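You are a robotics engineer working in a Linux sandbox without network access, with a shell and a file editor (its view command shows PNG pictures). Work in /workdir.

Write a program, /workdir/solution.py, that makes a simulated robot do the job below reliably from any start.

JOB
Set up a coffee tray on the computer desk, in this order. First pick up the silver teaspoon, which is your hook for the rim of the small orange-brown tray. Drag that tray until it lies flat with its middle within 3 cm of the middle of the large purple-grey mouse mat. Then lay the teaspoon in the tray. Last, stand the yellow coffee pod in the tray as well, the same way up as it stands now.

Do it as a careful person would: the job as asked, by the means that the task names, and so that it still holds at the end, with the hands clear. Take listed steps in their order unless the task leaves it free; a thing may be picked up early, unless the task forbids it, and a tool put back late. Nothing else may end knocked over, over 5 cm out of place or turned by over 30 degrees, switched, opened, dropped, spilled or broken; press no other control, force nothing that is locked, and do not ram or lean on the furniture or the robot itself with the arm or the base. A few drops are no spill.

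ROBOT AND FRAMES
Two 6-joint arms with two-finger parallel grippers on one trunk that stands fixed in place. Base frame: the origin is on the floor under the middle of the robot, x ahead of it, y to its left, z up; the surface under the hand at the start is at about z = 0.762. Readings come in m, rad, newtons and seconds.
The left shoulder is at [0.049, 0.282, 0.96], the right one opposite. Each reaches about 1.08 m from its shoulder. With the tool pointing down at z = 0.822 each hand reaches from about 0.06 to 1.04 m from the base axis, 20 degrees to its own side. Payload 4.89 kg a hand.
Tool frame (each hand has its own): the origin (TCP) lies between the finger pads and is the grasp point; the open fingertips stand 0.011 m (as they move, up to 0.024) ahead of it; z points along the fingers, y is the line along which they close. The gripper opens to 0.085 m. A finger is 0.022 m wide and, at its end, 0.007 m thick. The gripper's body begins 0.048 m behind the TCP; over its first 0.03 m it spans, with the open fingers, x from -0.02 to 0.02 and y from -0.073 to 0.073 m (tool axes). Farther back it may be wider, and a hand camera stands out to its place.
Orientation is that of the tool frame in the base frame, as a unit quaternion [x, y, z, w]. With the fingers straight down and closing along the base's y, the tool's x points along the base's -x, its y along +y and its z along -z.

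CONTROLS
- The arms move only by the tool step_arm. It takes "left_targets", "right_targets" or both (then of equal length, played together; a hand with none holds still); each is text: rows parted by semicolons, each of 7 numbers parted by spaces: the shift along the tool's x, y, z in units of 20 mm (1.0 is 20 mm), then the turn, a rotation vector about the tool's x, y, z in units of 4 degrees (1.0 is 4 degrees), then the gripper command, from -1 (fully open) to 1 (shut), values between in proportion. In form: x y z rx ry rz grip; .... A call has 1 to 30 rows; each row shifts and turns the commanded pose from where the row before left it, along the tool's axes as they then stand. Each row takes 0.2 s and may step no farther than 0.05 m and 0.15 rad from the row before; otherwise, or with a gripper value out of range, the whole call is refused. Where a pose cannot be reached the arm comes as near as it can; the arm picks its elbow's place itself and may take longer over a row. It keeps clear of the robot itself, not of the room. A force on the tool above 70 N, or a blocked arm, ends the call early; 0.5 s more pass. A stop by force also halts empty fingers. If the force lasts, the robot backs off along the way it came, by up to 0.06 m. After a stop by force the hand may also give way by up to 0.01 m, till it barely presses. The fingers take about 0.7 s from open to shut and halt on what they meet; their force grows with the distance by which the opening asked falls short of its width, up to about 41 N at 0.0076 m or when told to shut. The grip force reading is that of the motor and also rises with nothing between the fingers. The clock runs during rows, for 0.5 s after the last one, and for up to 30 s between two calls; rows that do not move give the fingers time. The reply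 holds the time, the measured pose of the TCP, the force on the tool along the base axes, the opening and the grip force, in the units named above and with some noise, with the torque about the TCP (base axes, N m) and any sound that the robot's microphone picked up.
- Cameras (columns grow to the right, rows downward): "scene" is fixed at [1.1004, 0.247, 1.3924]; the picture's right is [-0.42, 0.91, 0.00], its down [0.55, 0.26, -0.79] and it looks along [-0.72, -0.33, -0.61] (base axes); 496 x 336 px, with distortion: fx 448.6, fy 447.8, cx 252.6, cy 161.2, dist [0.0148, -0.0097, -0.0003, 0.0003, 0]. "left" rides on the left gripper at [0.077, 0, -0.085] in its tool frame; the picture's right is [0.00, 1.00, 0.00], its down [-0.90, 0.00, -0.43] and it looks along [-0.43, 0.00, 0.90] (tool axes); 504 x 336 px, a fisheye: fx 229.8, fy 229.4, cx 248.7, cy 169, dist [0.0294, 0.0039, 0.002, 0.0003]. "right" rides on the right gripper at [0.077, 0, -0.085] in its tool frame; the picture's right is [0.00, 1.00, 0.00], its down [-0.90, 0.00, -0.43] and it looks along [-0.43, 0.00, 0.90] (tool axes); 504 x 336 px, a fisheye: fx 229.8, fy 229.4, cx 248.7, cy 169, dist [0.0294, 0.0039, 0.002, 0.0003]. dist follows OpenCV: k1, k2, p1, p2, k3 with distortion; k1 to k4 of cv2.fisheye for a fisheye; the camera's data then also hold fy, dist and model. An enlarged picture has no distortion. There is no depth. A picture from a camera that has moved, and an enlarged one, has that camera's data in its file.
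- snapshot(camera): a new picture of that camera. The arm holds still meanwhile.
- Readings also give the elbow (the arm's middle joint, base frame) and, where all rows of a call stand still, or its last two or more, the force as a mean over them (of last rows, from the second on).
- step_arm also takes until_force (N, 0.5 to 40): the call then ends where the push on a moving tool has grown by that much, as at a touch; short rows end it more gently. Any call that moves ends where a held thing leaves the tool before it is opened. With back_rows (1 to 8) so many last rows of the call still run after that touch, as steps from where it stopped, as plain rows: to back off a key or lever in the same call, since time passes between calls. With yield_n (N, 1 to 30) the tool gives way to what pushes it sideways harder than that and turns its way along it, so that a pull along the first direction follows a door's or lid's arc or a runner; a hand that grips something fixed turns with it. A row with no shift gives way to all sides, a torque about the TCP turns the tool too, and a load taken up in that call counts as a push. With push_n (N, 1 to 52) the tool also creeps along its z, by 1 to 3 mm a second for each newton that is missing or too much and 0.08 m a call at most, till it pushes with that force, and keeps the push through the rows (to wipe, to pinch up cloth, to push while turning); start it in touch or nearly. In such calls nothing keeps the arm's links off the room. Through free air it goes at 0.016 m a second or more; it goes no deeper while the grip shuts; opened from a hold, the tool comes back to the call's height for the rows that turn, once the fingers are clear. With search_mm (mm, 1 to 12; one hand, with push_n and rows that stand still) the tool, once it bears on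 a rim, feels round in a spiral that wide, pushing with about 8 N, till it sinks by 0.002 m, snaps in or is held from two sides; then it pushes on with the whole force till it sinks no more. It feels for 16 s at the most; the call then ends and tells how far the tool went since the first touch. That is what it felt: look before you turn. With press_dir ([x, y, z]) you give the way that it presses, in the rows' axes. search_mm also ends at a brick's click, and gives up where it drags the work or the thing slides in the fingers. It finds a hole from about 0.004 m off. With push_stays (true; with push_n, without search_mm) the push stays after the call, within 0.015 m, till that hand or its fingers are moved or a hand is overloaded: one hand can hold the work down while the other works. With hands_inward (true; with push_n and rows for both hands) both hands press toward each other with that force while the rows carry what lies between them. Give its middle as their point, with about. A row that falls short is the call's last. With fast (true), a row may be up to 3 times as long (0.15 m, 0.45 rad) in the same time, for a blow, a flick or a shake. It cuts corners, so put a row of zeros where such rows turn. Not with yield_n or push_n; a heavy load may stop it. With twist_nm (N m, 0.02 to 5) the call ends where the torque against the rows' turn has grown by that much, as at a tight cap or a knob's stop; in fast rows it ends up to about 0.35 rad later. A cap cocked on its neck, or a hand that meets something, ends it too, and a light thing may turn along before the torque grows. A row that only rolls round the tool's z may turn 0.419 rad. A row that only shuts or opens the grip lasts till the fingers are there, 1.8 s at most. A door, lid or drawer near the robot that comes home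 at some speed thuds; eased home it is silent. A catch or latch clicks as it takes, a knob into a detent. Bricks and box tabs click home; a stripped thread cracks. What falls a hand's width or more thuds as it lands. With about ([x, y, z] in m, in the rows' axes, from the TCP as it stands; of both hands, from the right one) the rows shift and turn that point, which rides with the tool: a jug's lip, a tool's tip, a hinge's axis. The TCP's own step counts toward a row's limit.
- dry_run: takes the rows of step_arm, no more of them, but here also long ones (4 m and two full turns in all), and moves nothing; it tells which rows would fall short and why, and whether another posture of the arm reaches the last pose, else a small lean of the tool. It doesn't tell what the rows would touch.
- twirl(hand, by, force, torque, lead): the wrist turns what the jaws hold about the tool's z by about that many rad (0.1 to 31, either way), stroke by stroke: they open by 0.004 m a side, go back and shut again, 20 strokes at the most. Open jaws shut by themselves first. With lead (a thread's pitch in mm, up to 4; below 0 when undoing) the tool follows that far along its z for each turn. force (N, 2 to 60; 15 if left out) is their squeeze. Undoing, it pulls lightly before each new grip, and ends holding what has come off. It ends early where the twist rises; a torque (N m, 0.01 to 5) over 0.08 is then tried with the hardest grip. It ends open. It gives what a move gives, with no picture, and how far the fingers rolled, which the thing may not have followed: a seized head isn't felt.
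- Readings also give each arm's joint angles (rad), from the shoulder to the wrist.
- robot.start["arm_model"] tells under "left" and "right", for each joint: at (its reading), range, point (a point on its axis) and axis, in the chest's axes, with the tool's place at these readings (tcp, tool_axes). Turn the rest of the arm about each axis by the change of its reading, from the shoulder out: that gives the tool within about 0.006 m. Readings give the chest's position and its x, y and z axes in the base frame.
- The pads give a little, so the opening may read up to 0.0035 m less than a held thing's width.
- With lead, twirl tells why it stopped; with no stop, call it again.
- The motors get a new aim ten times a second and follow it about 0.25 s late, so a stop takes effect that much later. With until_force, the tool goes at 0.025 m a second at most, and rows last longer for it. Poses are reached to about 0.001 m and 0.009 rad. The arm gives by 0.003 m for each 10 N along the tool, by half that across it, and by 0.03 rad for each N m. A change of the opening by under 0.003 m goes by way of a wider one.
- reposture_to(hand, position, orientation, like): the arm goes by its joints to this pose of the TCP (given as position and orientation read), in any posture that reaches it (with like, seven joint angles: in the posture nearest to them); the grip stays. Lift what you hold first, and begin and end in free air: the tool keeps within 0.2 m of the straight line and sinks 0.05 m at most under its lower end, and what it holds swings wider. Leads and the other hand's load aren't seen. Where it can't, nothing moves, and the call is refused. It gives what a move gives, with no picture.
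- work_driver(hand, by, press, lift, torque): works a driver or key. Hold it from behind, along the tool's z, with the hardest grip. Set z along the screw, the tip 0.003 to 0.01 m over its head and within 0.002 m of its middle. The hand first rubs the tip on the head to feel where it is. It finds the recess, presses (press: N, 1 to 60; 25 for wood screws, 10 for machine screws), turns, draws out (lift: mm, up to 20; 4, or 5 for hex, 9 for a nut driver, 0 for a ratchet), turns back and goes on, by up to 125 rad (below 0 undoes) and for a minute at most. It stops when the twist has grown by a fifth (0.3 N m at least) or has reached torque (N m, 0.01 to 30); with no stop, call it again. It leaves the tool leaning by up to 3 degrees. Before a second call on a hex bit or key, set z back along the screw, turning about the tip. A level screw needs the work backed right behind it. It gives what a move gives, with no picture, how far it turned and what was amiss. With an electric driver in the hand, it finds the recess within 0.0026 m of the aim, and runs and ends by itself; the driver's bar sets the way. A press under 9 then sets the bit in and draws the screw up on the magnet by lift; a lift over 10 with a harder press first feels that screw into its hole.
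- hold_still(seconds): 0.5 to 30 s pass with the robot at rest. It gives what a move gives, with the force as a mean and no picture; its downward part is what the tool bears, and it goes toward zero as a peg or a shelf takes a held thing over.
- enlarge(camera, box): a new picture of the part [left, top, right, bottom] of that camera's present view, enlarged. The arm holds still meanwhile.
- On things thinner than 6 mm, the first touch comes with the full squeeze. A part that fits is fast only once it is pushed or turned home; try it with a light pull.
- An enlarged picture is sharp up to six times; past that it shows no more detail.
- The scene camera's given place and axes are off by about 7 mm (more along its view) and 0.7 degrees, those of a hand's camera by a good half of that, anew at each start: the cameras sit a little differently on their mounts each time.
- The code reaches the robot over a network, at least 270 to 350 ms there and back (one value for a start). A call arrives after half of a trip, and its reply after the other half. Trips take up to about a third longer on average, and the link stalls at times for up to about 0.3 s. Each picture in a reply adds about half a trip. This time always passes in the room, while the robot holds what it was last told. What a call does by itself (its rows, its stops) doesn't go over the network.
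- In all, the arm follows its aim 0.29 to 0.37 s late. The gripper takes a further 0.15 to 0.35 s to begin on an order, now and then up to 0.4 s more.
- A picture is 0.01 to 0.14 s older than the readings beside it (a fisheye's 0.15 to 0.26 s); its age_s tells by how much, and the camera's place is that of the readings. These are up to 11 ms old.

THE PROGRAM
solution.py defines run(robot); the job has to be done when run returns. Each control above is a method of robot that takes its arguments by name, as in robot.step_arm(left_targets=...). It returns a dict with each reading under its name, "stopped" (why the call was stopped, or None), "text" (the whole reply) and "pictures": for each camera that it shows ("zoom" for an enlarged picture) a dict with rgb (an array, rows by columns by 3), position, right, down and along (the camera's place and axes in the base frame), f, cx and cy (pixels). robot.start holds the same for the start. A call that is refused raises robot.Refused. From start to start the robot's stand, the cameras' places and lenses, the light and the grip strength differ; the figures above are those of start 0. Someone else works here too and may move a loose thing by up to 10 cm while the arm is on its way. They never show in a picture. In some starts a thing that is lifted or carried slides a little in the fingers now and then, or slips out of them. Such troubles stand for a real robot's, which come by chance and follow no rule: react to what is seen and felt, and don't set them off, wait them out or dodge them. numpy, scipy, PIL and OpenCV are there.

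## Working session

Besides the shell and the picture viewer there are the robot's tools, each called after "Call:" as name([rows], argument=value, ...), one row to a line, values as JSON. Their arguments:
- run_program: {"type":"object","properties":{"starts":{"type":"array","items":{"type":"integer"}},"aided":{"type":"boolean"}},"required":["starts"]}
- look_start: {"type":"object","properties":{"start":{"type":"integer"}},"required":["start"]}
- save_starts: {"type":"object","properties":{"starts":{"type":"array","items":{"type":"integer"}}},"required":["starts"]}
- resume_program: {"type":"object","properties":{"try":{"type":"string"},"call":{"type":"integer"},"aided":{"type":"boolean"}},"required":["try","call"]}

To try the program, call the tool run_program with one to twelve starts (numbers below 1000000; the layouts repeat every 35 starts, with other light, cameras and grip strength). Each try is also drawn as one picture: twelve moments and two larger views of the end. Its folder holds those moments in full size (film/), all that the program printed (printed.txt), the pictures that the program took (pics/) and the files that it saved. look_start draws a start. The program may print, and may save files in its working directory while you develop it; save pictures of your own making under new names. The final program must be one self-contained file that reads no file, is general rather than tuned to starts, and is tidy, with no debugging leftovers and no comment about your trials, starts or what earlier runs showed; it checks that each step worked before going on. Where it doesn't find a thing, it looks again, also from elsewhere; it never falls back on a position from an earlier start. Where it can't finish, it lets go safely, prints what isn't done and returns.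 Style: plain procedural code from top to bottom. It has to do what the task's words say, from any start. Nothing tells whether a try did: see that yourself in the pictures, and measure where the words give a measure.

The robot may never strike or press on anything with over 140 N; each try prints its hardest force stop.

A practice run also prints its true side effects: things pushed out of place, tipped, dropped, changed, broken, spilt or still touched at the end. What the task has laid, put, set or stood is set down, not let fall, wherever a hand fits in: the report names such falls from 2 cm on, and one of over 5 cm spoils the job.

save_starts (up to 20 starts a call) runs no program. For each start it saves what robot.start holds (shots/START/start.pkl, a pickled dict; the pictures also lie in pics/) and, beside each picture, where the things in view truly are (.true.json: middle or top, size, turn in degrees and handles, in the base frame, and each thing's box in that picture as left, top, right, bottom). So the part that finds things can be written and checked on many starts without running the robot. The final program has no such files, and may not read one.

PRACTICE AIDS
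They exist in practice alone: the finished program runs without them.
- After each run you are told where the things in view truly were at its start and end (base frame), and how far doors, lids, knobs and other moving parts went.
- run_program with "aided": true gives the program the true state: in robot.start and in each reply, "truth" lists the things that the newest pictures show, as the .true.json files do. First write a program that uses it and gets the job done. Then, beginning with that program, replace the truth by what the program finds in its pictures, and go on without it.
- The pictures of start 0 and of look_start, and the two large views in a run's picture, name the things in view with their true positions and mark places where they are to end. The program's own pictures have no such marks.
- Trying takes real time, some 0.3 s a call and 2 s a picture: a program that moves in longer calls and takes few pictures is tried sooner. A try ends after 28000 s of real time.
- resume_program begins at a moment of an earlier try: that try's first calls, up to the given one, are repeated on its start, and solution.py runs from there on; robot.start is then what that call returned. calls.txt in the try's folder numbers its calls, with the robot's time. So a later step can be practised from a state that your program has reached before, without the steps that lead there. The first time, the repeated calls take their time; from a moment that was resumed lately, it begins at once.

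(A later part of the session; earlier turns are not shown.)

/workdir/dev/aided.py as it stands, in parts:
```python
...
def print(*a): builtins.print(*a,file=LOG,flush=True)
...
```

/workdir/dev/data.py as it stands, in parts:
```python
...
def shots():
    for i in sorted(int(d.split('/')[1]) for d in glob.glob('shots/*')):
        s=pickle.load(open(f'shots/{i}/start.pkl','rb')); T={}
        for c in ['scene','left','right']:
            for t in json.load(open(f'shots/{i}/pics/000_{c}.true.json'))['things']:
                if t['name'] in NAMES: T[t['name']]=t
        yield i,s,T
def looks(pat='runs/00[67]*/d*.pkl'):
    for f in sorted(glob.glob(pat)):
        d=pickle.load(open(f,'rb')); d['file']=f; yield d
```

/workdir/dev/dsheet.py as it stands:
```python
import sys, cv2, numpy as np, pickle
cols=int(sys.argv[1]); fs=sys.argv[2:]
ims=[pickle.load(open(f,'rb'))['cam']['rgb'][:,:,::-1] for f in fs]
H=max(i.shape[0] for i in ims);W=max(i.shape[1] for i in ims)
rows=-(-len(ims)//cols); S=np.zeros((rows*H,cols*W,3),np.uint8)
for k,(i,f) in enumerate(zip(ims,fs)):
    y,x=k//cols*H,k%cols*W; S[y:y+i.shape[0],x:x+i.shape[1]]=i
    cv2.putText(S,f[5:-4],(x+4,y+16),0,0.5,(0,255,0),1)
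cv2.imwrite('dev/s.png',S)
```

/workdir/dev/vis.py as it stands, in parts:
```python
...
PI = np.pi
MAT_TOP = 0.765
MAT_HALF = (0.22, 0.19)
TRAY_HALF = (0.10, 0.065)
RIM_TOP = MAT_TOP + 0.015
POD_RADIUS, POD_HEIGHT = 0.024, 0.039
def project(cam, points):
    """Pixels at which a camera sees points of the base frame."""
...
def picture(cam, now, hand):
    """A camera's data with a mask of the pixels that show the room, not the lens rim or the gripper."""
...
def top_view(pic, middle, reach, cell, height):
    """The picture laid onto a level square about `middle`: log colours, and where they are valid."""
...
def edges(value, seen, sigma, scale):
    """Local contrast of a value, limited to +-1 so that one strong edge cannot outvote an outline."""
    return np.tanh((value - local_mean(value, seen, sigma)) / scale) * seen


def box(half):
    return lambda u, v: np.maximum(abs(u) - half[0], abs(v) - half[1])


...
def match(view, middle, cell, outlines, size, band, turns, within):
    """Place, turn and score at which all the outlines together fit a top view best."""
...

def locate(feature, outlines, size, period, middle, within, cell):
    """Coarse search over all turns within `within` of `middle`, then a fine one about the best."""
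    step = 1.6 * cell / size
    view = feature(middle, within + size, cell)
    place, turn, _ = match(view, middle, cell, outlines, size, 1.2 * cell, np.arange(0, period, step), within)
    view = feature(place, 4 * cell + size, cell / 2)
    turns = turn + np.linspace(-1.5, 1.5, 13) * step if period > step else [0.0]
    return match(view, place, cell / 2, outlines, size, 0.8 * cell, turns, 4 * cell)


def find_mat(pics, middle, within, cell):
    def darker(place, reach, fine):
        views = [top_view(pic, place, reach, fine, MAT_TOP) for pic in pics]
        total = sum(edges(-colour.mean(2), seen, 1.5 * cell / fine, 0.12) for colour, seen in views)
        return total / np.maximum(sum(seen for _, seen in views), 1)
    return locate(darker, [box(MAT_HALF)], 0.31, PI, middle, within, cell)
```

View /workdir/dev/s.png

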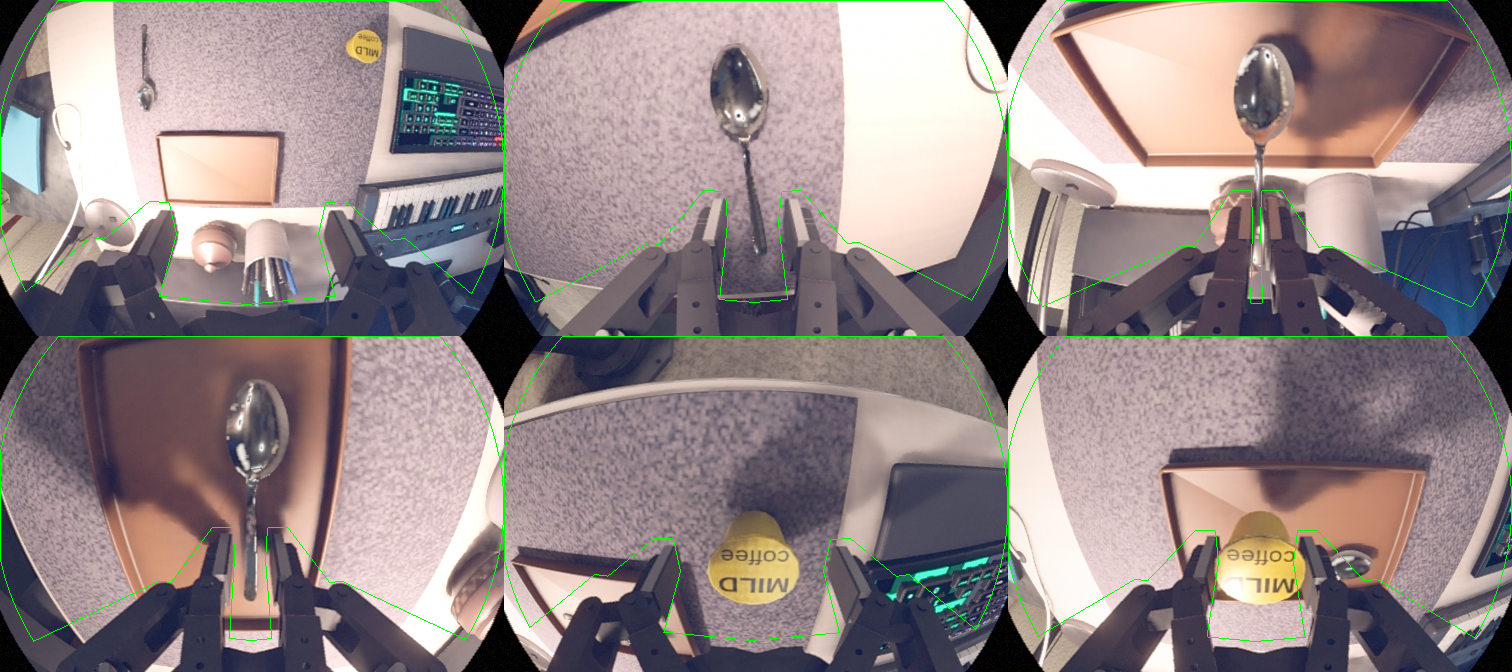

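```bash
cd /workdir && cat > dev/t_feat.py <<'E'
import sys,time; sys.path.insert(0,'dev')
from vis import *; from data import *
rows=[]
def g(a,lo,hi): return cv2.cvtColor(np.uint8(np.clip((a-lo)/(hi-lo),0,1)*255),cv2.COLOR_GRAY2BGR)
for i,s,T in shots():
    if i not in (0,4,12,18,28,30): continue
    row=[]
    for k in ('scene','left','right'):
        p=picture(s['pictures'][k],s,k)
        c,seen=top_view(p,[0.55,0.1],0.6,0.004,MAT_TOP)
        c=cv2.GaussianBlur(c,(0,0),1)
        row+=[g(c.mean(2),2,5.6)*0+np.uint8(np.clip(np.exp(c)-8,0,255))[:,:,::-1]*np.uint8(seen)[...,None], g(((c[...,0]+c[...,2])/2-c[...,1])*seen,-0.05,0.2)]
    rows.append(np.hstack(row))
cv2.imwrite('dev/s.png',np.vstack(rows))
E
python dev/t_feat.py
```

```text
(no output)
```

View /workdir/dev/s.png

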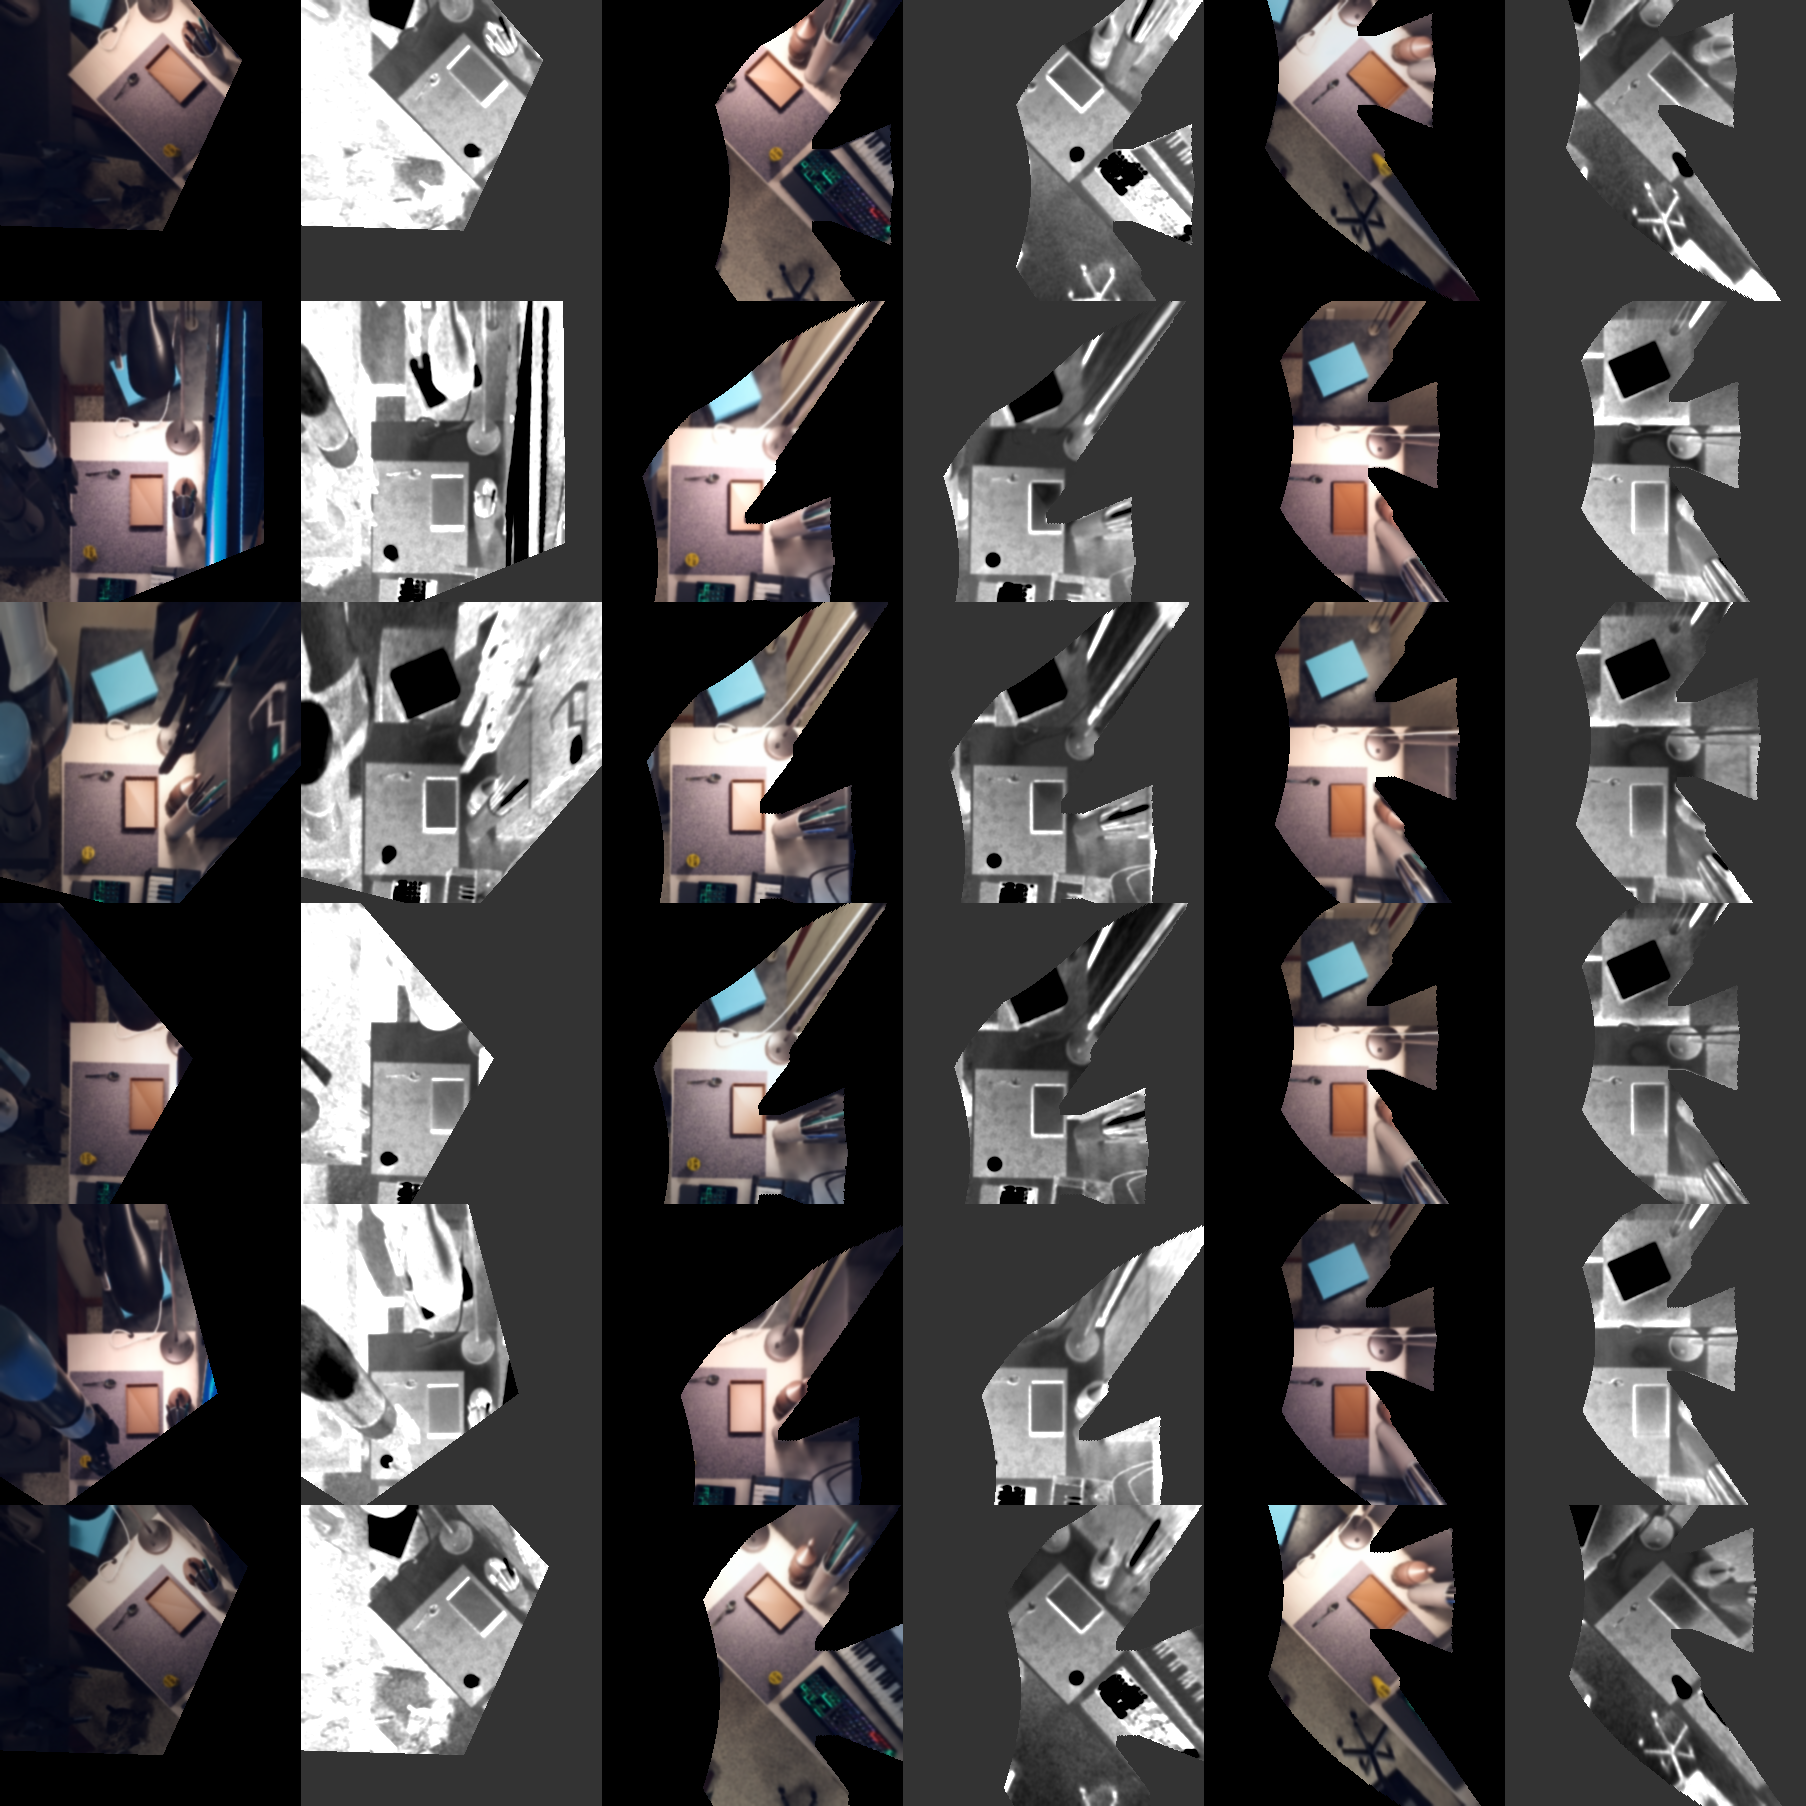

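```bash
cd /workdir && python - <<'E'
s=open('dev/vis.py').read()
s=s[:s.index('def find_mat')]+'''def ramp(value, low, high):
    return np.clip((value - low) / (high - low), 0, 1)


def tints(colour):
    """Brightness, warmth (red over blue) and purpleness (red and blue over green) of log colours."""
    red, green, blue = cv2.split(colour)
    return green, red - blue, (red + blue) / 2 - green


def find_mat(pics, middle, within, cell):
    def mat_like(place, reach, fine, with_edges=True):
        total, count = 0, 0
        for pic in pics:
            colour, seen = top_view(pic, place, reach, fine, MAT_TOP)
            light, warm, purple = tints(colour)
            like = ramp(light, 3.7, 4.0) * ramp(warm, -0.25, -0.1) * ramp(purple, 0.04, 0.09)
            if with_edges:
                sigma = 1.5 * cell / fine
                like = edges(like, seen, sigma, 0.3) + edges(-light, seen * ramp(light, 3.7, 4.0), sigma, 0.12)
            total, count = total + like * seen, count + seen
        return total / np.maximum(count, 1)
    region = cv2.GaussianBlur(mat_like(middle, within + 0.3, 0.01, False), (0, 0), 10, borderType=cv2.BORDER_CONSTANT)
    rough = np.array(middle[:2]) + (np.array(cv2.minMaxLoc(region)[3]) - len(region) // 2) * 0.01
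    return (*locate(mat_like, [box(MAT_HALF)], 0.31, PI, rough, 0.13, cell),rough)
'''
open('dev/vis.py','w').write(s)
E
cat > dev/t_mat.py <<'E'
import sys,time; sys.path.insert(0,'dev')
from vis import *; from data import *
def err(f,t,per): 
    return np.round((f[0][:2]-t['centre'][:2])*1000), round((np.degrees(f[1])-t['yaw']+per/2)%per-per/2,1), round(f[2],2), np.round((f[3]-t['centre'][:2])*1000)
for i,s,T in shots():
    t0=time.time()
    pics=[picture(s['pictures'][k],s,k) for k in ('scene','left','right')]
    f=find_mat(pics,[0.55,0,0],0.45,0.006); t1=time.time()-t0
    print(i,*err(f,T['mouse mat'],180),'| scene',*err(find_mat(pics[:1],[0.55,0,0],0.45,0.006),T['mouse mat'],180))
for d in looks():
    if d['name']=='left' and d['tag'] in('over','end'):
        t=d['truth']['mouse mat']
        print(d['file'],*err(find_mat([picture(d['cam'],d['now'],'left')],np.add(t['centre'],[0.02,-0.01,0]),0.06,0.004),t,180))
E
python dev/t_mat.py
```

```text
0 [0. 2.] -0.3 1.1 [-3. 44.] | scene [ 27. -14.] -0.3 1.59 [-3.  4.]
1 [1. 0.] 0.4 0.87 [-35.  36.] | scene [-15.   3.] -0.5 1.41 [-15.   6.]
2 [3. 1.] 0.6 0.98 [-3. 43.] | scene [17. 11.] 1.0 1.51 [-13.  23.]
3 [-1. -3.] -0.3 1.04 [-13.  54.] | scene [-13.   5.] 0.1 1.96 [-43.  44.]
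4 [-4. -2.] -0.1 0.81 [-25.  16.] | scene [ 10. -12.] -0.1 1.62 [-5.  6.]
5 [ 2. -1.] -0.3 1.27 [-13.  53.] | scene [5. 7.] -0.3 1.82 [-13.  43.]
6 [ 1. -1.] -0.3 0.99 [-23.  44.] | scene [9. 7.] 0.1 1.89 [-33.  34.]
7 [-3. -4.] -0.5 1.23 [-45.  26.] | scene [-17.  -3.] -1.4 1.82 [-65.   6.]
8 [ 5. -5.] -0.3 1.6 [-13.  43.] | scene [17.  6.] 1.0 1.01 [-13.  33.]
9 [-1. -1.] 0.1 1.57 [-13.  44.] | scene [2. 3.] -0.3 1.78 [-13.  24.]
10 [1. 1.] -0.5 1.47 [-35.  16.] | scene [4. 4.] -0.1 1.93 [-35.  16.]
11 [2. 2.] -0.3 1.31 [-13.  53.] | scene [ 7. 10.] 0.6 1.14 [-23.  43.]
12 [-22.  -3.] -0.1 0.91 [-55.  36.] | scene [-23.  -4.] -0.5 1.73 [-65.  26.]
13 [-1.  0.] -0.3 1.77 [-13.  33.] | scene [-1. -1.] -0.8 1.34 [-43.  -7.]
14 [0. 1.] -0.5 1.62 [-15.  16.] | scene [1. 4.] -0.1 1.5 [-35. -14.]
15 [12. 10.] -0.3 0.69 [-3. 43.] | scene [ 136. -448.] 89.3 0.66 [ 187. -517.]
16 [-1. -2.] 0.4 1.14 [-25.  16.] | scene [-14.   8.] -0.5 1.21 [-35. -34.]
17 [-1. -3.] -0.8 1.45 [17. 33.] | scene [ 0. -0.] -0.8 1.61 [27. 33.]
18 [8. 0.] 0.4 0.79 [-25.  36.] | scene [ 10. -15.] 0.4 1.24 [-35. -24.]
19 [2. 5.] 0.6 1.51 [-13.  53.] | scene [2. 5.] 0.1 2.06 [-13.  53.]
20 [-8. -2.] -0.5 1.17 [-5. 46.] | scene [-10.   2.] -0.5 1.39 [35. 56.]
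21 [ 0. -3.] -0.3 1.12 [-3. 33.] | scene [ 8. 13.] -0.8 1.44 [-43.  13.]
22 [4. 4.] -1.0 1.34 [-35.  16.] | scene [6. 7.] -0.5 1.87 [-45.  16.]
23 [3. 0.] -0.3 1.02 [-3. 33.] | scene [-7. 13.] -0.3 1.37 [-43.  13.]
24 [-1.  0.] -0.5 1.31 [-25.  36.] | scene [-2. -7.] -0.5 1.63 [-5. 26.]
25 [2. 2.] 0.1 1.2 [-13.  53.] | scene [-2.  8.] -0.8 2.22 [-23.  53.]
26 [-8. -4.] -0.5 1.18 [-35.  26.] | scene [-10.  -7.] 0.4 1.64 [-25.  -4.]
27 [-4. -2.] -0.3 1.62 [-13.  43.] | scene [-4. -6.] -0.3 2.17 [-13.  33.]
28 [1. 2.] -1.8 0.94 [55. 26.] | scene [-2. 12.] -1.8 1.05 [ 55. -84.]
29 [1. 2.] -0.8 1.04 [37. 53.] | scene [18. 11.] 0.1 1.48 [27. 23.]
30 [1. 0.] 0.1 1.34 [ 7. 63.] | scene [23. 16.] -0.3 1.52 [-13.  43.]
31 [-8. -7.] -0.3 1.0 [-23.  53.] | scene [-20.   5.] 0.1 1.65 [-53.  23.]
32 [-1. -2.] -0.8 1.94 [-13.  43.] | scene [-1. -1.] -1.6 1.14 [-43.  23.]
33 [ 2. -0.] 0.1 1.17 [-13.  33.] | scene [ 5. -2.] 0.1 1.21 [-13.  13.]
34 [-2.  2.] -0.3 1.26 [ 7. 53.] | scene [15. -7.] 1.0 2.15 [-3. 23.]
35 [-2. -4.] 0.1 1.24 [-23.  44.] | scene [ -2. -10.] 0.1 1.52 [-23.  14.]
36 [-4. -2.] -0.5 0.99 [ 5. 46.] | scene [-21. -41.] -89.7 1.08 [ 15. -14.]
37 [0. 4.] 0.1 1.01 [-33.  43.] | scene [ 6. 11.] 0.6 1.57 [-33.  23.]
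38 [-4.  1.] -0.3 1.42 [-13.  34.] | scene [-14.  -8.] 0.1 1.67 [-53.   4.]
39 [ 4. -1.] -0.1 2.05 [-35.  26.] | scene [ 3. -2.] -0.1 1.99 [-15.  16.]
runs/006_start1/d00_over.pkl [-6.  0.] -0.5 1.14 [-10.  60.]
runs/006_start1/d29_end.pkl [-6.  0.] -0.2 1.03 [30. 70.]
runs/007_start0/d00_over.pkl [-2. 46.] 89.7 0.91 [30. 50.]
runs/007_start0/d29_end.pkl [-2.  2.] -0.8 0.76 [60. 10.]
runs/007_start2/d00_over.pkl [-4. 44.] -89.7 0.84 [30. 30.]
runs/007_start2/d24_end.pkl [-6. 44.] -90.0 0.85 [60.  0.]
runs/007_start3/d00_over.pkl [-8.  6.] -1.6 0.87 [30. 60.]
runs/007_start3/d92_end.pkl [-6.  4.] -0.8 0.8 [60. 40.]
runs/007_start4/d00_over.pkl [-12.   0.] -0.8 0.99 [-10.  60.]
runs/007_start4/d29_end.pkl [-10.   0.] -0.2 0.95 [20. 50.]
runs/007_start5/d00_over.pkl [-4.  2.] 0.1 1.15 [30. 40.]
runs/007_start5/d41_end.pkl [0. 0.] -0.2 0.86 [  0. -30.]
runs/007_start7/d00_over.pkl [-2. -6.] -0.2 1.3 [10. 30.]
runs/007_start7/d26_end.pkl [-4. -6.] -0.2 1.35 [50. 20.]
```

```bash
cd /workdir && python - <<'E'
s=open('dev/vis.py').read()
a=s.index('def locate'); b=s.index('def ramp')
s=s[:a]+'''def locate(feature, outlines, size, turns, middle, within, cell):
    """Coarse search over a range of turns within `within` of `middle`, then a fine one about the best."""
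    step = 1.6 * cell / size
    view = feature(middle, within + size, cell)
    place, turn, _ = match(view, middle, cell, outlines, size, 1.2 * cell, np.arange(*turns, step), within)
    view = feature(place, 4 * cell + size, cell / 2)
    return match(view, place, cell / 2, outlines, size, 0.8 * cell, turn + np.linspace(-1.5, 1.5, 13) * step, 4 * cell)


'''+s[b:]
s=s.replace("0.31, PI, rough","0.31, (0, PI), rough")
s+='''

def find_tray(pic, middle, within):
    def orange(place, reach, cell):
        colour, seen = top_view(pic, place, reach, cell, RIM_TOP - 0.002)
        light, warm, purple = tints(colour)
        return edges(ramp(warm, 0.15, 0.7) * ramp(purple, -0.25, -0.1), seen, 0.008 / cell, 0.15)
    return locate(orange, [box(TRAY_HALF)], 0.135, (0, PI), middle, within, 0.003)


def find_pod(pic, middle, within):
    def yellow(place, reach, cell):
        colour, seen = top_view(pic, place, reach, cell, MAT_TOP + POD_HEIGHT + 0.002)
        light, warm, purple = tints(colour)
        return ramp(-purple, 0.0, 0.15) * ramp(warm, 0.1, 0.4) * seen
    return locate(yellow, [lambda u, v: np.hypot(u, v) - POD_RADIUS], 0.035, (0, 0.01), middle, within, 0.002)
'''
open('dev/vis.py','w').write(s)
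E
cat > dev/t_obj.py <<'E'
import sys,time; sys.path.insert(0,'dev')
from vis import *; from data import *
what=sys.argv[1]; name={'tray':'pod tray','pod':'coffee pod','spoon':'teaspoon'}[what]; per={'tray':180,'pod':1,'spoon':360}[what]
fn=globals()['find_'+what]; res={}
pat=sys.argv[2] if len(sys.argv)>2 else 'runs/00[67]*/d*.pkl'
def one(tag,f,pic,t,T):
    if not pic['mask'][tuple(np.clip(np.int32(project(pic,t['centre']))[::-1],0,[335,495]))]: tag+='(hid)'
    elif not (0<project(pic,t['centre'])[1]<336 and 0<project(pic,t['centre'])[0]<500): tag+='(hid)'
    r=fn(pic,np.array(T['mouse mat']['centre']),0.25)
    e=(r[0][:2]-t['centre'][:2])*1000; a=(np.degrees(r[1])-t['yaw']+per/2)%per-per/2
    res.setdefault(tag,[]).append((np.hypot(*e),abs(a),r[2],f))
t0=time.time();n=0
for i,s,T in shots():
    one('start scene',i,picture(s['pictures']['scene'],s,'scene'),T[name],T); n+=1
for d in looks(pat):
    t=d['truth'][name]
    if what=='spoon' and d['tag'] in('hand','hooked','pulled'): continue
    if what!='tray' and name not in d['seen']: continue
    one(d['tag']+' '+d['name'],d['file'][9:-4],picture(d['cam'],d['now'],d['name']),t,d['truth']); n+=1
print('time each %.2f'%((time.time()-t0)/n))
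for k,v in sorted(res.items()):
    lim=30 if 'scene' in k else 10
    ok=[x for x in v if x[0]<lim and x[1]<10]; bad=[x for x in v if x not in ok]
    print('%-22s n=%3d'%(k,len(v)), 'ok %d err med %.1f max %.1f ang %.1f score %.2f..%.2f'%(len(ok),np.median([x[0] for x in ok]),max(x[0] for x in ok),max(x[1] for x in ok),min(x[2] for x in ok),max(x[2] for x in ok)) if ok else '', ' BAD', ['%s %.0f %.0f %.2f'%(x[3],*x[:3]) for x in sorted(bad,key=lambda x:-x[2])[:3]])
E
python dev/t_obj.py tray & python dev/t_obj.py pod > /tmp/pod.txt; wait; cat /tmp/pod.txt
```

```text
time each 0.35
atpod left(hid)        n=  7 ok 3 err med 4.6 max 4.7 ang 2.8 score 0.47..0.53  BAD ['start2/d20_atpod 37 89 0.46', 'start3/d88_atpod 13 1 0.45', 'start0/d25_atpod 37 89 0.44']
atspoon left           n=  4 ok 4 err med 2.4 max 2.5 ang 0.7 score 0.61..1.02  BAD []
atspoon left(hid)      n= 13 ok 2 err med 4.6 max 5.6 ang 1.7 score 0.51..0.53  BAD ['start0/d02_atspoon 292 2 0.19', 'start2/d02_atspoon 289 1 0.16', 'start0/d07_atspoon 291 1 0.16']
end left               n=  7 ok 6 err med 3.1 max 7.1 ang 0.7 score 1.30..1.56  BAD ['start5/d41_end 259 5 0.12']
end scene              n=  7 ok 6 err med 15.0 max 26.5 ang 0.9 score 1.04..1.22  BAD ['start5/d42_end 108 5 0.23']
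hand left              n= 97 ok 89 err med 3.6 max 9.1 ang 1.7 score 0.60..1.52  BAD ['start4/d18_hand 10 0 1.00', 'start4/d20_hand 13 0 0.58', 'start3/d83_hand 18 0 0.54']
hand left(hid)         n= 15 ok 3 err med 6.5 max 6.5 ang 1.7 score 0.73..0.95  BAD ['start5/d31_hand 214 55 0.31', 'start0/d03_hand 30 0 0.30', 'start5/d26_hand 242 57 0.29']
hooked left            n= 24 ok 22 err med 4.3 max 7.2 ang 1.2 score 0.84..1.34  BAD ['start4/d15_hooked 11 1 0.77', 'start7/d12_hooked 10 2 0.70']
laid left              n=  7 ok 6 err med 4.2 max 7.1 ang 0.6 score 1.41..1.64  BAD ['start5/d34_laid 272 83 0.14']
laid scene             n=  7 ok 6 err med 15.0 max 26.5 ang 0.9 score 1.10..1.31  BAD ['start5/d35_laid 148 5 0.24']
lost scene             n=  4 ok 4 err med 14.6 max 26.8 ang 1.2 score 0.86..1.37  BAD []
over left              n=  7 ok 7 err med 4.5 max 8.1 ang 0.9 score 1.41..1.56  BAD []
overpod left           n=  2 ok 2 err med 3.3 max 3.6 ang 0.4 score 0.81..0.92  BAD []
overpod left(hid)      n=  5 ok 5 err med 4.0 max 8.1 ang 0.7 score 0.75..1.06  BAD []
overspoon left         n=  7 ok 7 err med 2.5 max 3.6 ang 0.6 score 0.78..1.38  BAD []
overspoon left(hid)    n= 15 ok 6 err med 5.8 max 8.2 ang 0.9 score 0.24..1.00  BAD ['start0/d01_overspoon 10 0 0.59', 'start2/d01_overspoon 12 0 0.55', 'start0/d06_overspoon 10 0 0.55']
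poddown left(hid)      n=  7 ok 6 err med 3.4 max 4.0 ang 1.2 score 0.64..0.91  BAD ['start5/d40_poddown 18 1 0.25']
podover left           n=  6 ok 5 err med 2.7 max 5.5 ang 0.9 score 0.80..1.02  BAD ['start5/d39_podover 17 3 0.22']
podover left(hid)      n=  1 ok 1 err med 4.0 max 4.0 ang 0.6 score 0.89..0.89  BAD []
podup left             n=  5 ok 3 err med 4.6 max 9.5 ang 0.8 score 0.58..0.63  BAD ['start2/d21_podup 14 0 0.63', 'start4/d26_podup 11 0 0.60']
podup left(hid)        n=  2 ok 1 err med 6.0 max 6.0 ang 0.1 score 0.69..0.69  BAD ['start0/d26_podup 12 1 0.63']
pulled scene           n= 24 ok 23 err med 14.1 max 27.6 ang 1.4 score 0.38..1.22  BAD ['start5/d10_pulled 71 1 0.24']
released left          n=  7 ok 2 err med 2.9 max 3.6 ang 0.9 score 0.48..0.55  BAD ['start4/d21_released 52 89 0.37', 'start2/d16_released 18 2 0.36', 'start1/d21_released 49 90 0.34']
relook left            n=  4 ok 4 err med 3.6 max 6.4 ang 0.6 score 1.16..1.52  BAD []
start scene            n= 40 ok 40 err med 10.3 max 26.8 ang 1.3 score 0.91..1.53  BAD []
time each 0.03
atpod left             n=  7 ok 7 err med 4.2 max 8.0 ang 0.1 score 0.40..0.70  BAD []
atspoon left(hid)      n= 17   BAD ['start3/d07_atspoon 162 0 0.01', 'start3/d02_atspoon 174 0 0.01', 'start2/d02_atspoon 161 0 0.00']
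end left               n=  7 ok 6 err med 3.0 max 6.1 ang 0.1 score 0.76..0.89  BAD ['start5/d41_end 343 0 0.00']
end scene              n=  7 ok 7 err med 18.0 max 26.2 ang 0.1 score 0.44..0.59  BAD []
hand left              n=  2 ok 2 err med 5.1 max 5.1 ang 0.1 score 0.26..0.31  BAD []
hand left(hid)         n=110   BAD ['start7/d05_hand 107 0 0.22', 'start0/d08_hand 95 0 0.20', 'start0/d03_hand 101 0 0.20']
hooked left(hid)       n= 24   BAD ['start3/d21_hooked 322 0 0.02', 'start1/d14_hooked 492 0 0.01', 'start1/d08_hooked 324 0 0.01']
laid left              n=  7 ok 6 err med 4.4 max 6.1 ang 0.1 score 0.71..0.75  BAD ['start5/d34_laid 536 0 0.00']
laid scene             n=  7 ok 7 err med 13.3 max 29.5 ang 0.1 score 0.54..0.75  BAD []
lost scene             n=  4 ok 4 err med 13.0 max 29.5 ang 0.1 score 0.42..0.74  BAD []
over left              n=  7 ok 7 err med 4.2 max 7.1 ang 0.1 score 0.71..0.74  BAD []
overpod left           n=  7 ok 7 err med 3.2 max 6.0 ang 0.1 score 0.60..0.91  BAD []
overspoon left         n= 10 ok 3 err med 7.1 max 8.5 ang 0.1 score 0.28..0.45  BAD ['start0/d06_overspoon 21 0 0.37', 'start5/d01_overspoon 70 0 0.33', 'start0/d01_overspoon 22 0 0.31']
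overspoon left(hid)    n= 12   BAD ['start1/d01_overspoon 75 0 0.30', 'start4/d01_overspoon 78 0 0.27', 'start2/d01_overspoon 70 0 0.26']
poddown left           n=  7 ok 7 err med 2.2 max 5.4 ang 0.1 score 0.39..0.53  BAD []
podover left           n=  7 ok 1 err med 9.0 max 9.0 ang 0.1 score 0.39..0.39  BAD ['start7/d24_podover 35 0 0.39', 'start2/d22_podover 14 0 0.34', 'start1/d27_podover 15 0 0.34']
podup left             n=  7 ok 1 err med 6.4 max 6.4 ang 0.1 score 0.22..0.22  BAD ['start0/d26_podup 34 0 0.46', 'start2/d21_podup 33 0 0.42', 'start3/d89_podup 32 0 0.40']
pulled scene           n= 24 ok 24 err med 12.2 max 29.5 ang 0.1 score 0.09..0.76  BAD []
released left(hid)     n=  7   BAD ['start0/d21_released 244 0 0.00', 'start7/d18_released 271 0 0.00', 'start3/d84_released 256 0 0.00']
relook left            n=  4 ok 4 err med 4.1 max 5.1 ang 0.1 score 0.71..0.73  BAD []
start scene            n= 40 ok 39 err med 10.8 max 22.8 ang 0.1 score 0.25..0.78  BAD ['0 30 0 0.73']
```

```bash
cd /workdir && python dev/dsheet.py 3 runs/007_start5/d{27,34,35,41}*.pkl runs/007_start3/d{35,66,85}*.pkl runs/007_start7/d0{2,3}*.pkl; tail -5 runs/007_start5/log.txt | cut -c1-200
```

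```text
   TRUE poddown coffee pod [0.55, 0.016, 0.789] -134.0 1 [0.769, 0.809]
grip 0.07 F [-0.1, 0.2, -0.4] w 0.0702 0.0 None t 157.3
go [0.5473 0.0158 0.8771] h 136 t -0 err [-2.9  1.1 -2.9] F [-0.3, -0.8, -0.3] w 0.0702 0.1 t 158.9 ['the left forearm leant on something, up to 19 N', 'hardest press of base, trunk or arm so far: 75 
go [ 0.6111 -0.0042  1.0297] h 136 t -0 err [ 3.7  2.7 -0.3] F [-1.0, -0.3, 0.9] w 0.0702 0.0 t 161.2 ['the left forearm leant on something, up to 22 N', 'hardest press of base, trunk or arm so far: 7
   TRUE end coffee pod [0.55, 0.016, 0.788] -134.0 0 [0.769, 0.808]
```

View /workdir/dev/s.png

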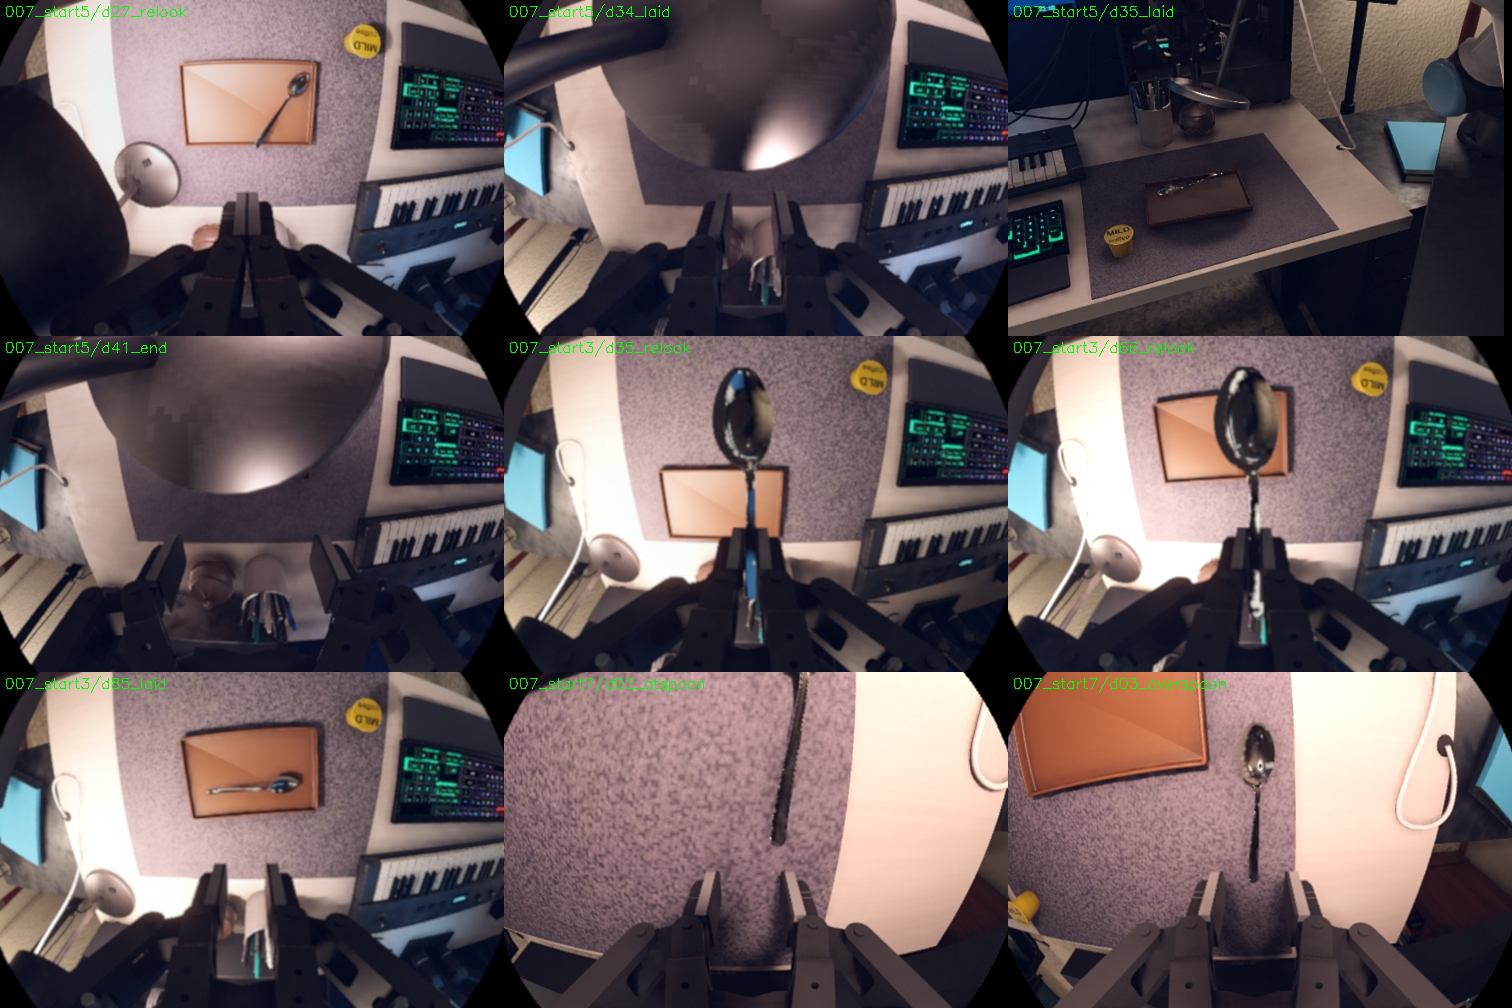

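```bash
cd /workdir && mkdir -p /tmp/bad && mv runs/007_start5/d3[1-9]*.pkl runs/007_start5/d4*.pkl /tmp/bad/ && cat >> dev/vis.py <<'E'


def bowl_outline(u, v):
    return (np.hypot((u - 0.047) / 0.023, v / 0.0145) - 1) * 0.016


def handle_outline(u, v):
    return np.hypot(u - np.clip(u, -0.066, 0.014), v) - 0.003


def find_spoon(pic, middle, within):
    def unlike_ground(place, reach, cell):
        colour, seen = top_view(pic, place, reach, cell, MAT_TOP + 0.008)
        ground = cv2.medianBlur(np.uint8(colour * 45), 2 * round(0.03 / cell) + 1) / np.float32(45)
        light, warm, purple = tints(colour - ground)
        odd = ramp(np.hypot(light, 1.5 * np.minimum(warm, 0)), 0.15, 0.7)
        return odd * ramp(-tints(colour)[1], -0.7, -0.4) * seen
    return locate(unlike_ground, [bowl_outline, handle_outline], 0.078, (0, 2 * PI), middle, within, 0.002)
E
python dev/t_obj.py spoon | cut -c1-230
```

```text
time each 1.34
atpod left(hid)        n=  6   BAD ['start4/d25_atpod 107 0 0.36', 'start1/d25_atpod 103 0 0.35', 'start0/d25_atpod 236 178 0.34']
atspoon left           n= 17 ok 12 err med 3.4 max 8.5 ang 6.5 score 0.32..0.53  BAD ['start5/d24_atspoon 52 163 0.34', 'start5/d04_atspoon 236 114 0.33', 'start5/d20_atspoon 103 70 0.33']
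end left               n=  6 ok 6 err med 3.9 max 6.3 ang 0.8 score 0.47..0.65  BAD []
end scene              n=  6 ok 5 err med 20.6 max 26.9 ang 3.2 score 0.45..0.54  BAD ['start7/d27_end 267 95 0.36']
laid left              n=  6 ok 6 err med 3.9 max 6.3 ang 0.8 score 0.47..0.59  BAD []
laid scene             n=  6 ok 5 err med 20.6 max 26.9 ang 3.2 score 0.46..0.56  BAD ['start7/d20_laid 106 178 0.36']
lost scene             n=  4   BAD ['start5/d22_lost 36 171 0.40', 'start0/d04_lost 88 78 0.39', 'start4/d04_lost 310 92 0.36']
over left              n=  7 ok 4 err med 9.0 max 9.5 ang 1.2 score 0.38..0.42  BAD ['start4/d00_over 13 0 0.44', 'start3/d00_over 11 1 0.44', 'start0/d00_over 10 1 0.40']
overpod left(hid)      n=  6   BAD ['start3/d87_overpod 108 86 0.36', 'start2/d19_overpod 239 179 0.36', 'start7/d21_overpod 247 180 0.34']
overspoon left         n= 22 ok 21 err med 5.0 max 9.9 ang 5.3 score 0.29..0.71  BAD ['start0/d01_overspoon 10 1 0.58']
poddown left           n=  4   BAD ['start1/d28_poddown 67 73 0.30', 'start2/d23_poddown 91 177 0.30', 'start4/d28_poddown 95 177 0.29']
poddown left(hid)      n=  2   BAD ['start3/d91_poddown 94 180 0.31', 'start0/d28_poddown 90 177 0.29']
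podover left           n=  4   BAD ['start4/d27_podover 92 145 0.36', 'start2/d22_podover 244 80 0.33', 'start7/d24_podover 242 79 0.31']
podover left(hid)      n=  2   BAD ['start3/d90_podover 243 89 0.34', 'start0/d27_podover 240 81 0.31']
podup left(hid)        n=  6   BAD ['start3/d89_podup 98 1 0.39', 'start2/d21_podup 89 2 0.34', 'start0/d26_podup 87 179 0.33']
released left          n=  6 ok 2 err med 4.3 max 6.3 ang 5.8 score 0.33..0.43  BAD ['start0/d21_released 58 180 0.37', 'start4/d21_released 58 179 0.34', 'start3/d84_released 62 175 0.33']
relook left            n=  4 ok 1 err med 6.7 max 6.7 ang 4.8 score 0.39..0.39  BAD ['start3/d66_relook 94 4 0.41', 'start5/d17_relook 19 11 0.36', 'start3/d35_relook 269 175 0.35']
start scene            n= 40 ok 16 err med 13.9 max 27.5 ang 7.1 score 0.38..0.52  BAD ['37 227 92 0.45', '1 191 90 0.44', '30 356 79 0.43']
```

```bash
cd /workdir && cat > dev/t_sp.py <<'E'
import sys,time; sys.path.insert(0,'dev')
from vis import *; from data import *
import glob
fs=['006_start1/d00','007_start0/d00','007_start4/d00','007_start7/d00','007_start0/d01','007_start0/d02','007_start5/d04','007_start5/d20','007_start5/d17','007_start5/d27','007_start0/d22','007_start0/d21','007_start4/d01','007_start2/d01','007_start3/d85','007_start5/d24']
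ims=[]
for f in fs:
    d=next(looks('runs/'+f+'*.pkl')); t=d['truth']['teaspoon']; p=picture(d['cam'],d['now'],d['name'])
    c,seen=top_view(p,t['centre'],0.1,0.0006,MAT_TOP+0.008)
    im=np.uint8(np.clip(np.exp(c)-8,0,255)*seen[...,None])[:,:,::-1].copy()
    a=np.radians(t['yaw']); n=len(im)//2
    im=cv2.warpAffine(im,cv2.getRotationMatrix2D((n,n),t['yaw'],1),im.shape[:2])[n-75:n+75]
    for s in (-0.07,0.024,0.07): cv2.line(im,(int(n+s/0.0006),0),(int(n+s/0.0006),25),(0,255,0),1)
    cv2.line(im,(0,75),(30,75),(0,255,0),1); cv2.line(im,(2*n-30,75),(2*n,75),(0,255,0),1)
    cv2.putText(im,f[4:]+' tilt %s'%t['tilt'],(4,144),0,0.45,(0,255,0),1)
    ims.append(im)
cv2.imwrite('dev/s.png',np.vstack([np.hstack(ims[i:i+4]) for i in range(0,16,4)]))
E
python dev/t_sp.py
```

```text
(no output)
```

View /workdir/dev/s.png

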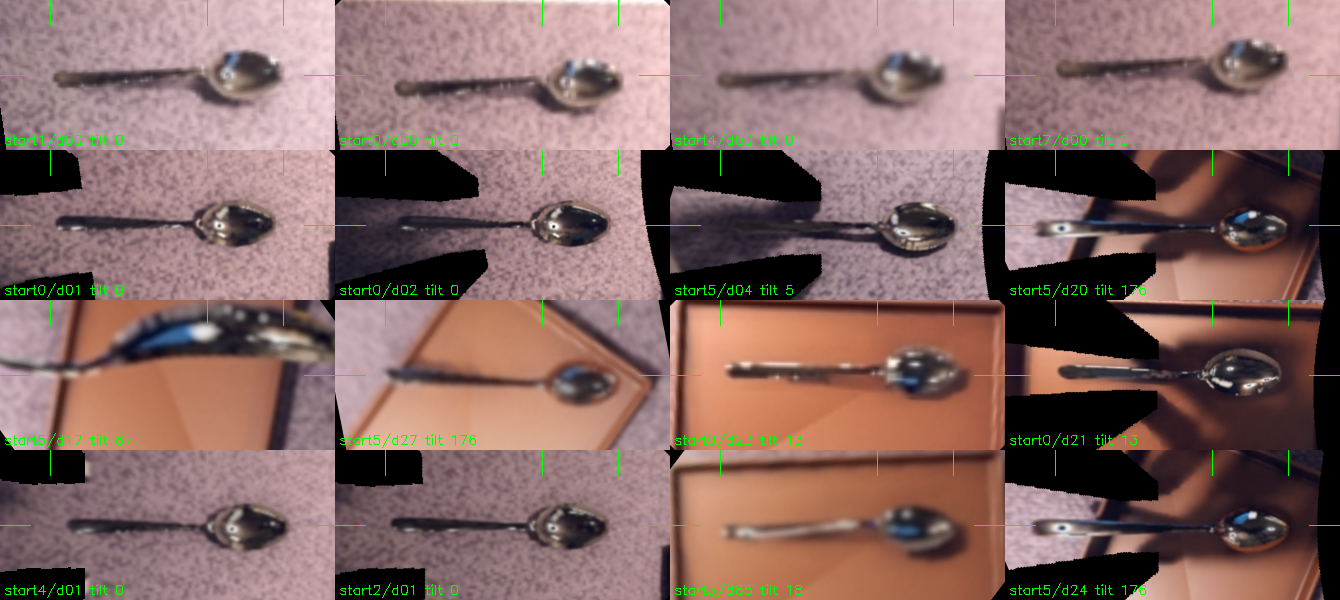

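```bash
cd /workdir && cat > dev/t_sp2.py <<'E'
import sys,time; sys.path.insert(0,'dev')
from vis import *; from data import *
fs=['007_start4/d00','007_start0/d01','007_start0/d02','007_start5/d04','007_start5/d20','007_start5/d27','007_start0/d22','007_start0/d21','007_start3/d85']
def g(a,lo,hi): return cv2.cvtColor(np.uint8(np.clip((a-lo)/(hi-lo),0,1)*255),cv2.COLOR_GRAY2BGR)
rows=[]
for f in fs:
    d=next(looks('runs/'+f+'*.pkl')); t=d['truth']['teaspoon']; p=picture(d['cam'],d['now'],d['name'])
    cell=0.001
    c,seen=top_view(p,t['centre'],0.13,cell,MAT_TOP+0.008)
    im=np.uint8(np.clip(np.exp(c)-8,0,255)*seen[...,None])[:,:,::-1].copy()
    ground = cv2.medianBlur(np.uint8(c * 45), 2 * round(0.03 / cell) + 1) / np.float32(45)
    l,w,pu=tints(c-ground)
    L=c[...,1]; gr=cv2.morphologyEx(L,cv2.MORPH_GRADIENT,np.ones((5,5)))
    n=len(im)//2
    rows.append(np.hstack([cv2.warpAffine(x,cv2.getRotationMatrix2D((n,n),t['yaw'],1),im.shape[:2])[n-55:n+55] for x in (im,g(l*seen,-1,1),g(w*seen,-.6,.6),g(pu*seen,-.15,.15),g(gr*seen,0,2))]))
cv2.imwrite('dev/s.png',np.vstack(rows))
E
python dev/t_sp2.py
```

```text
(no output)
```

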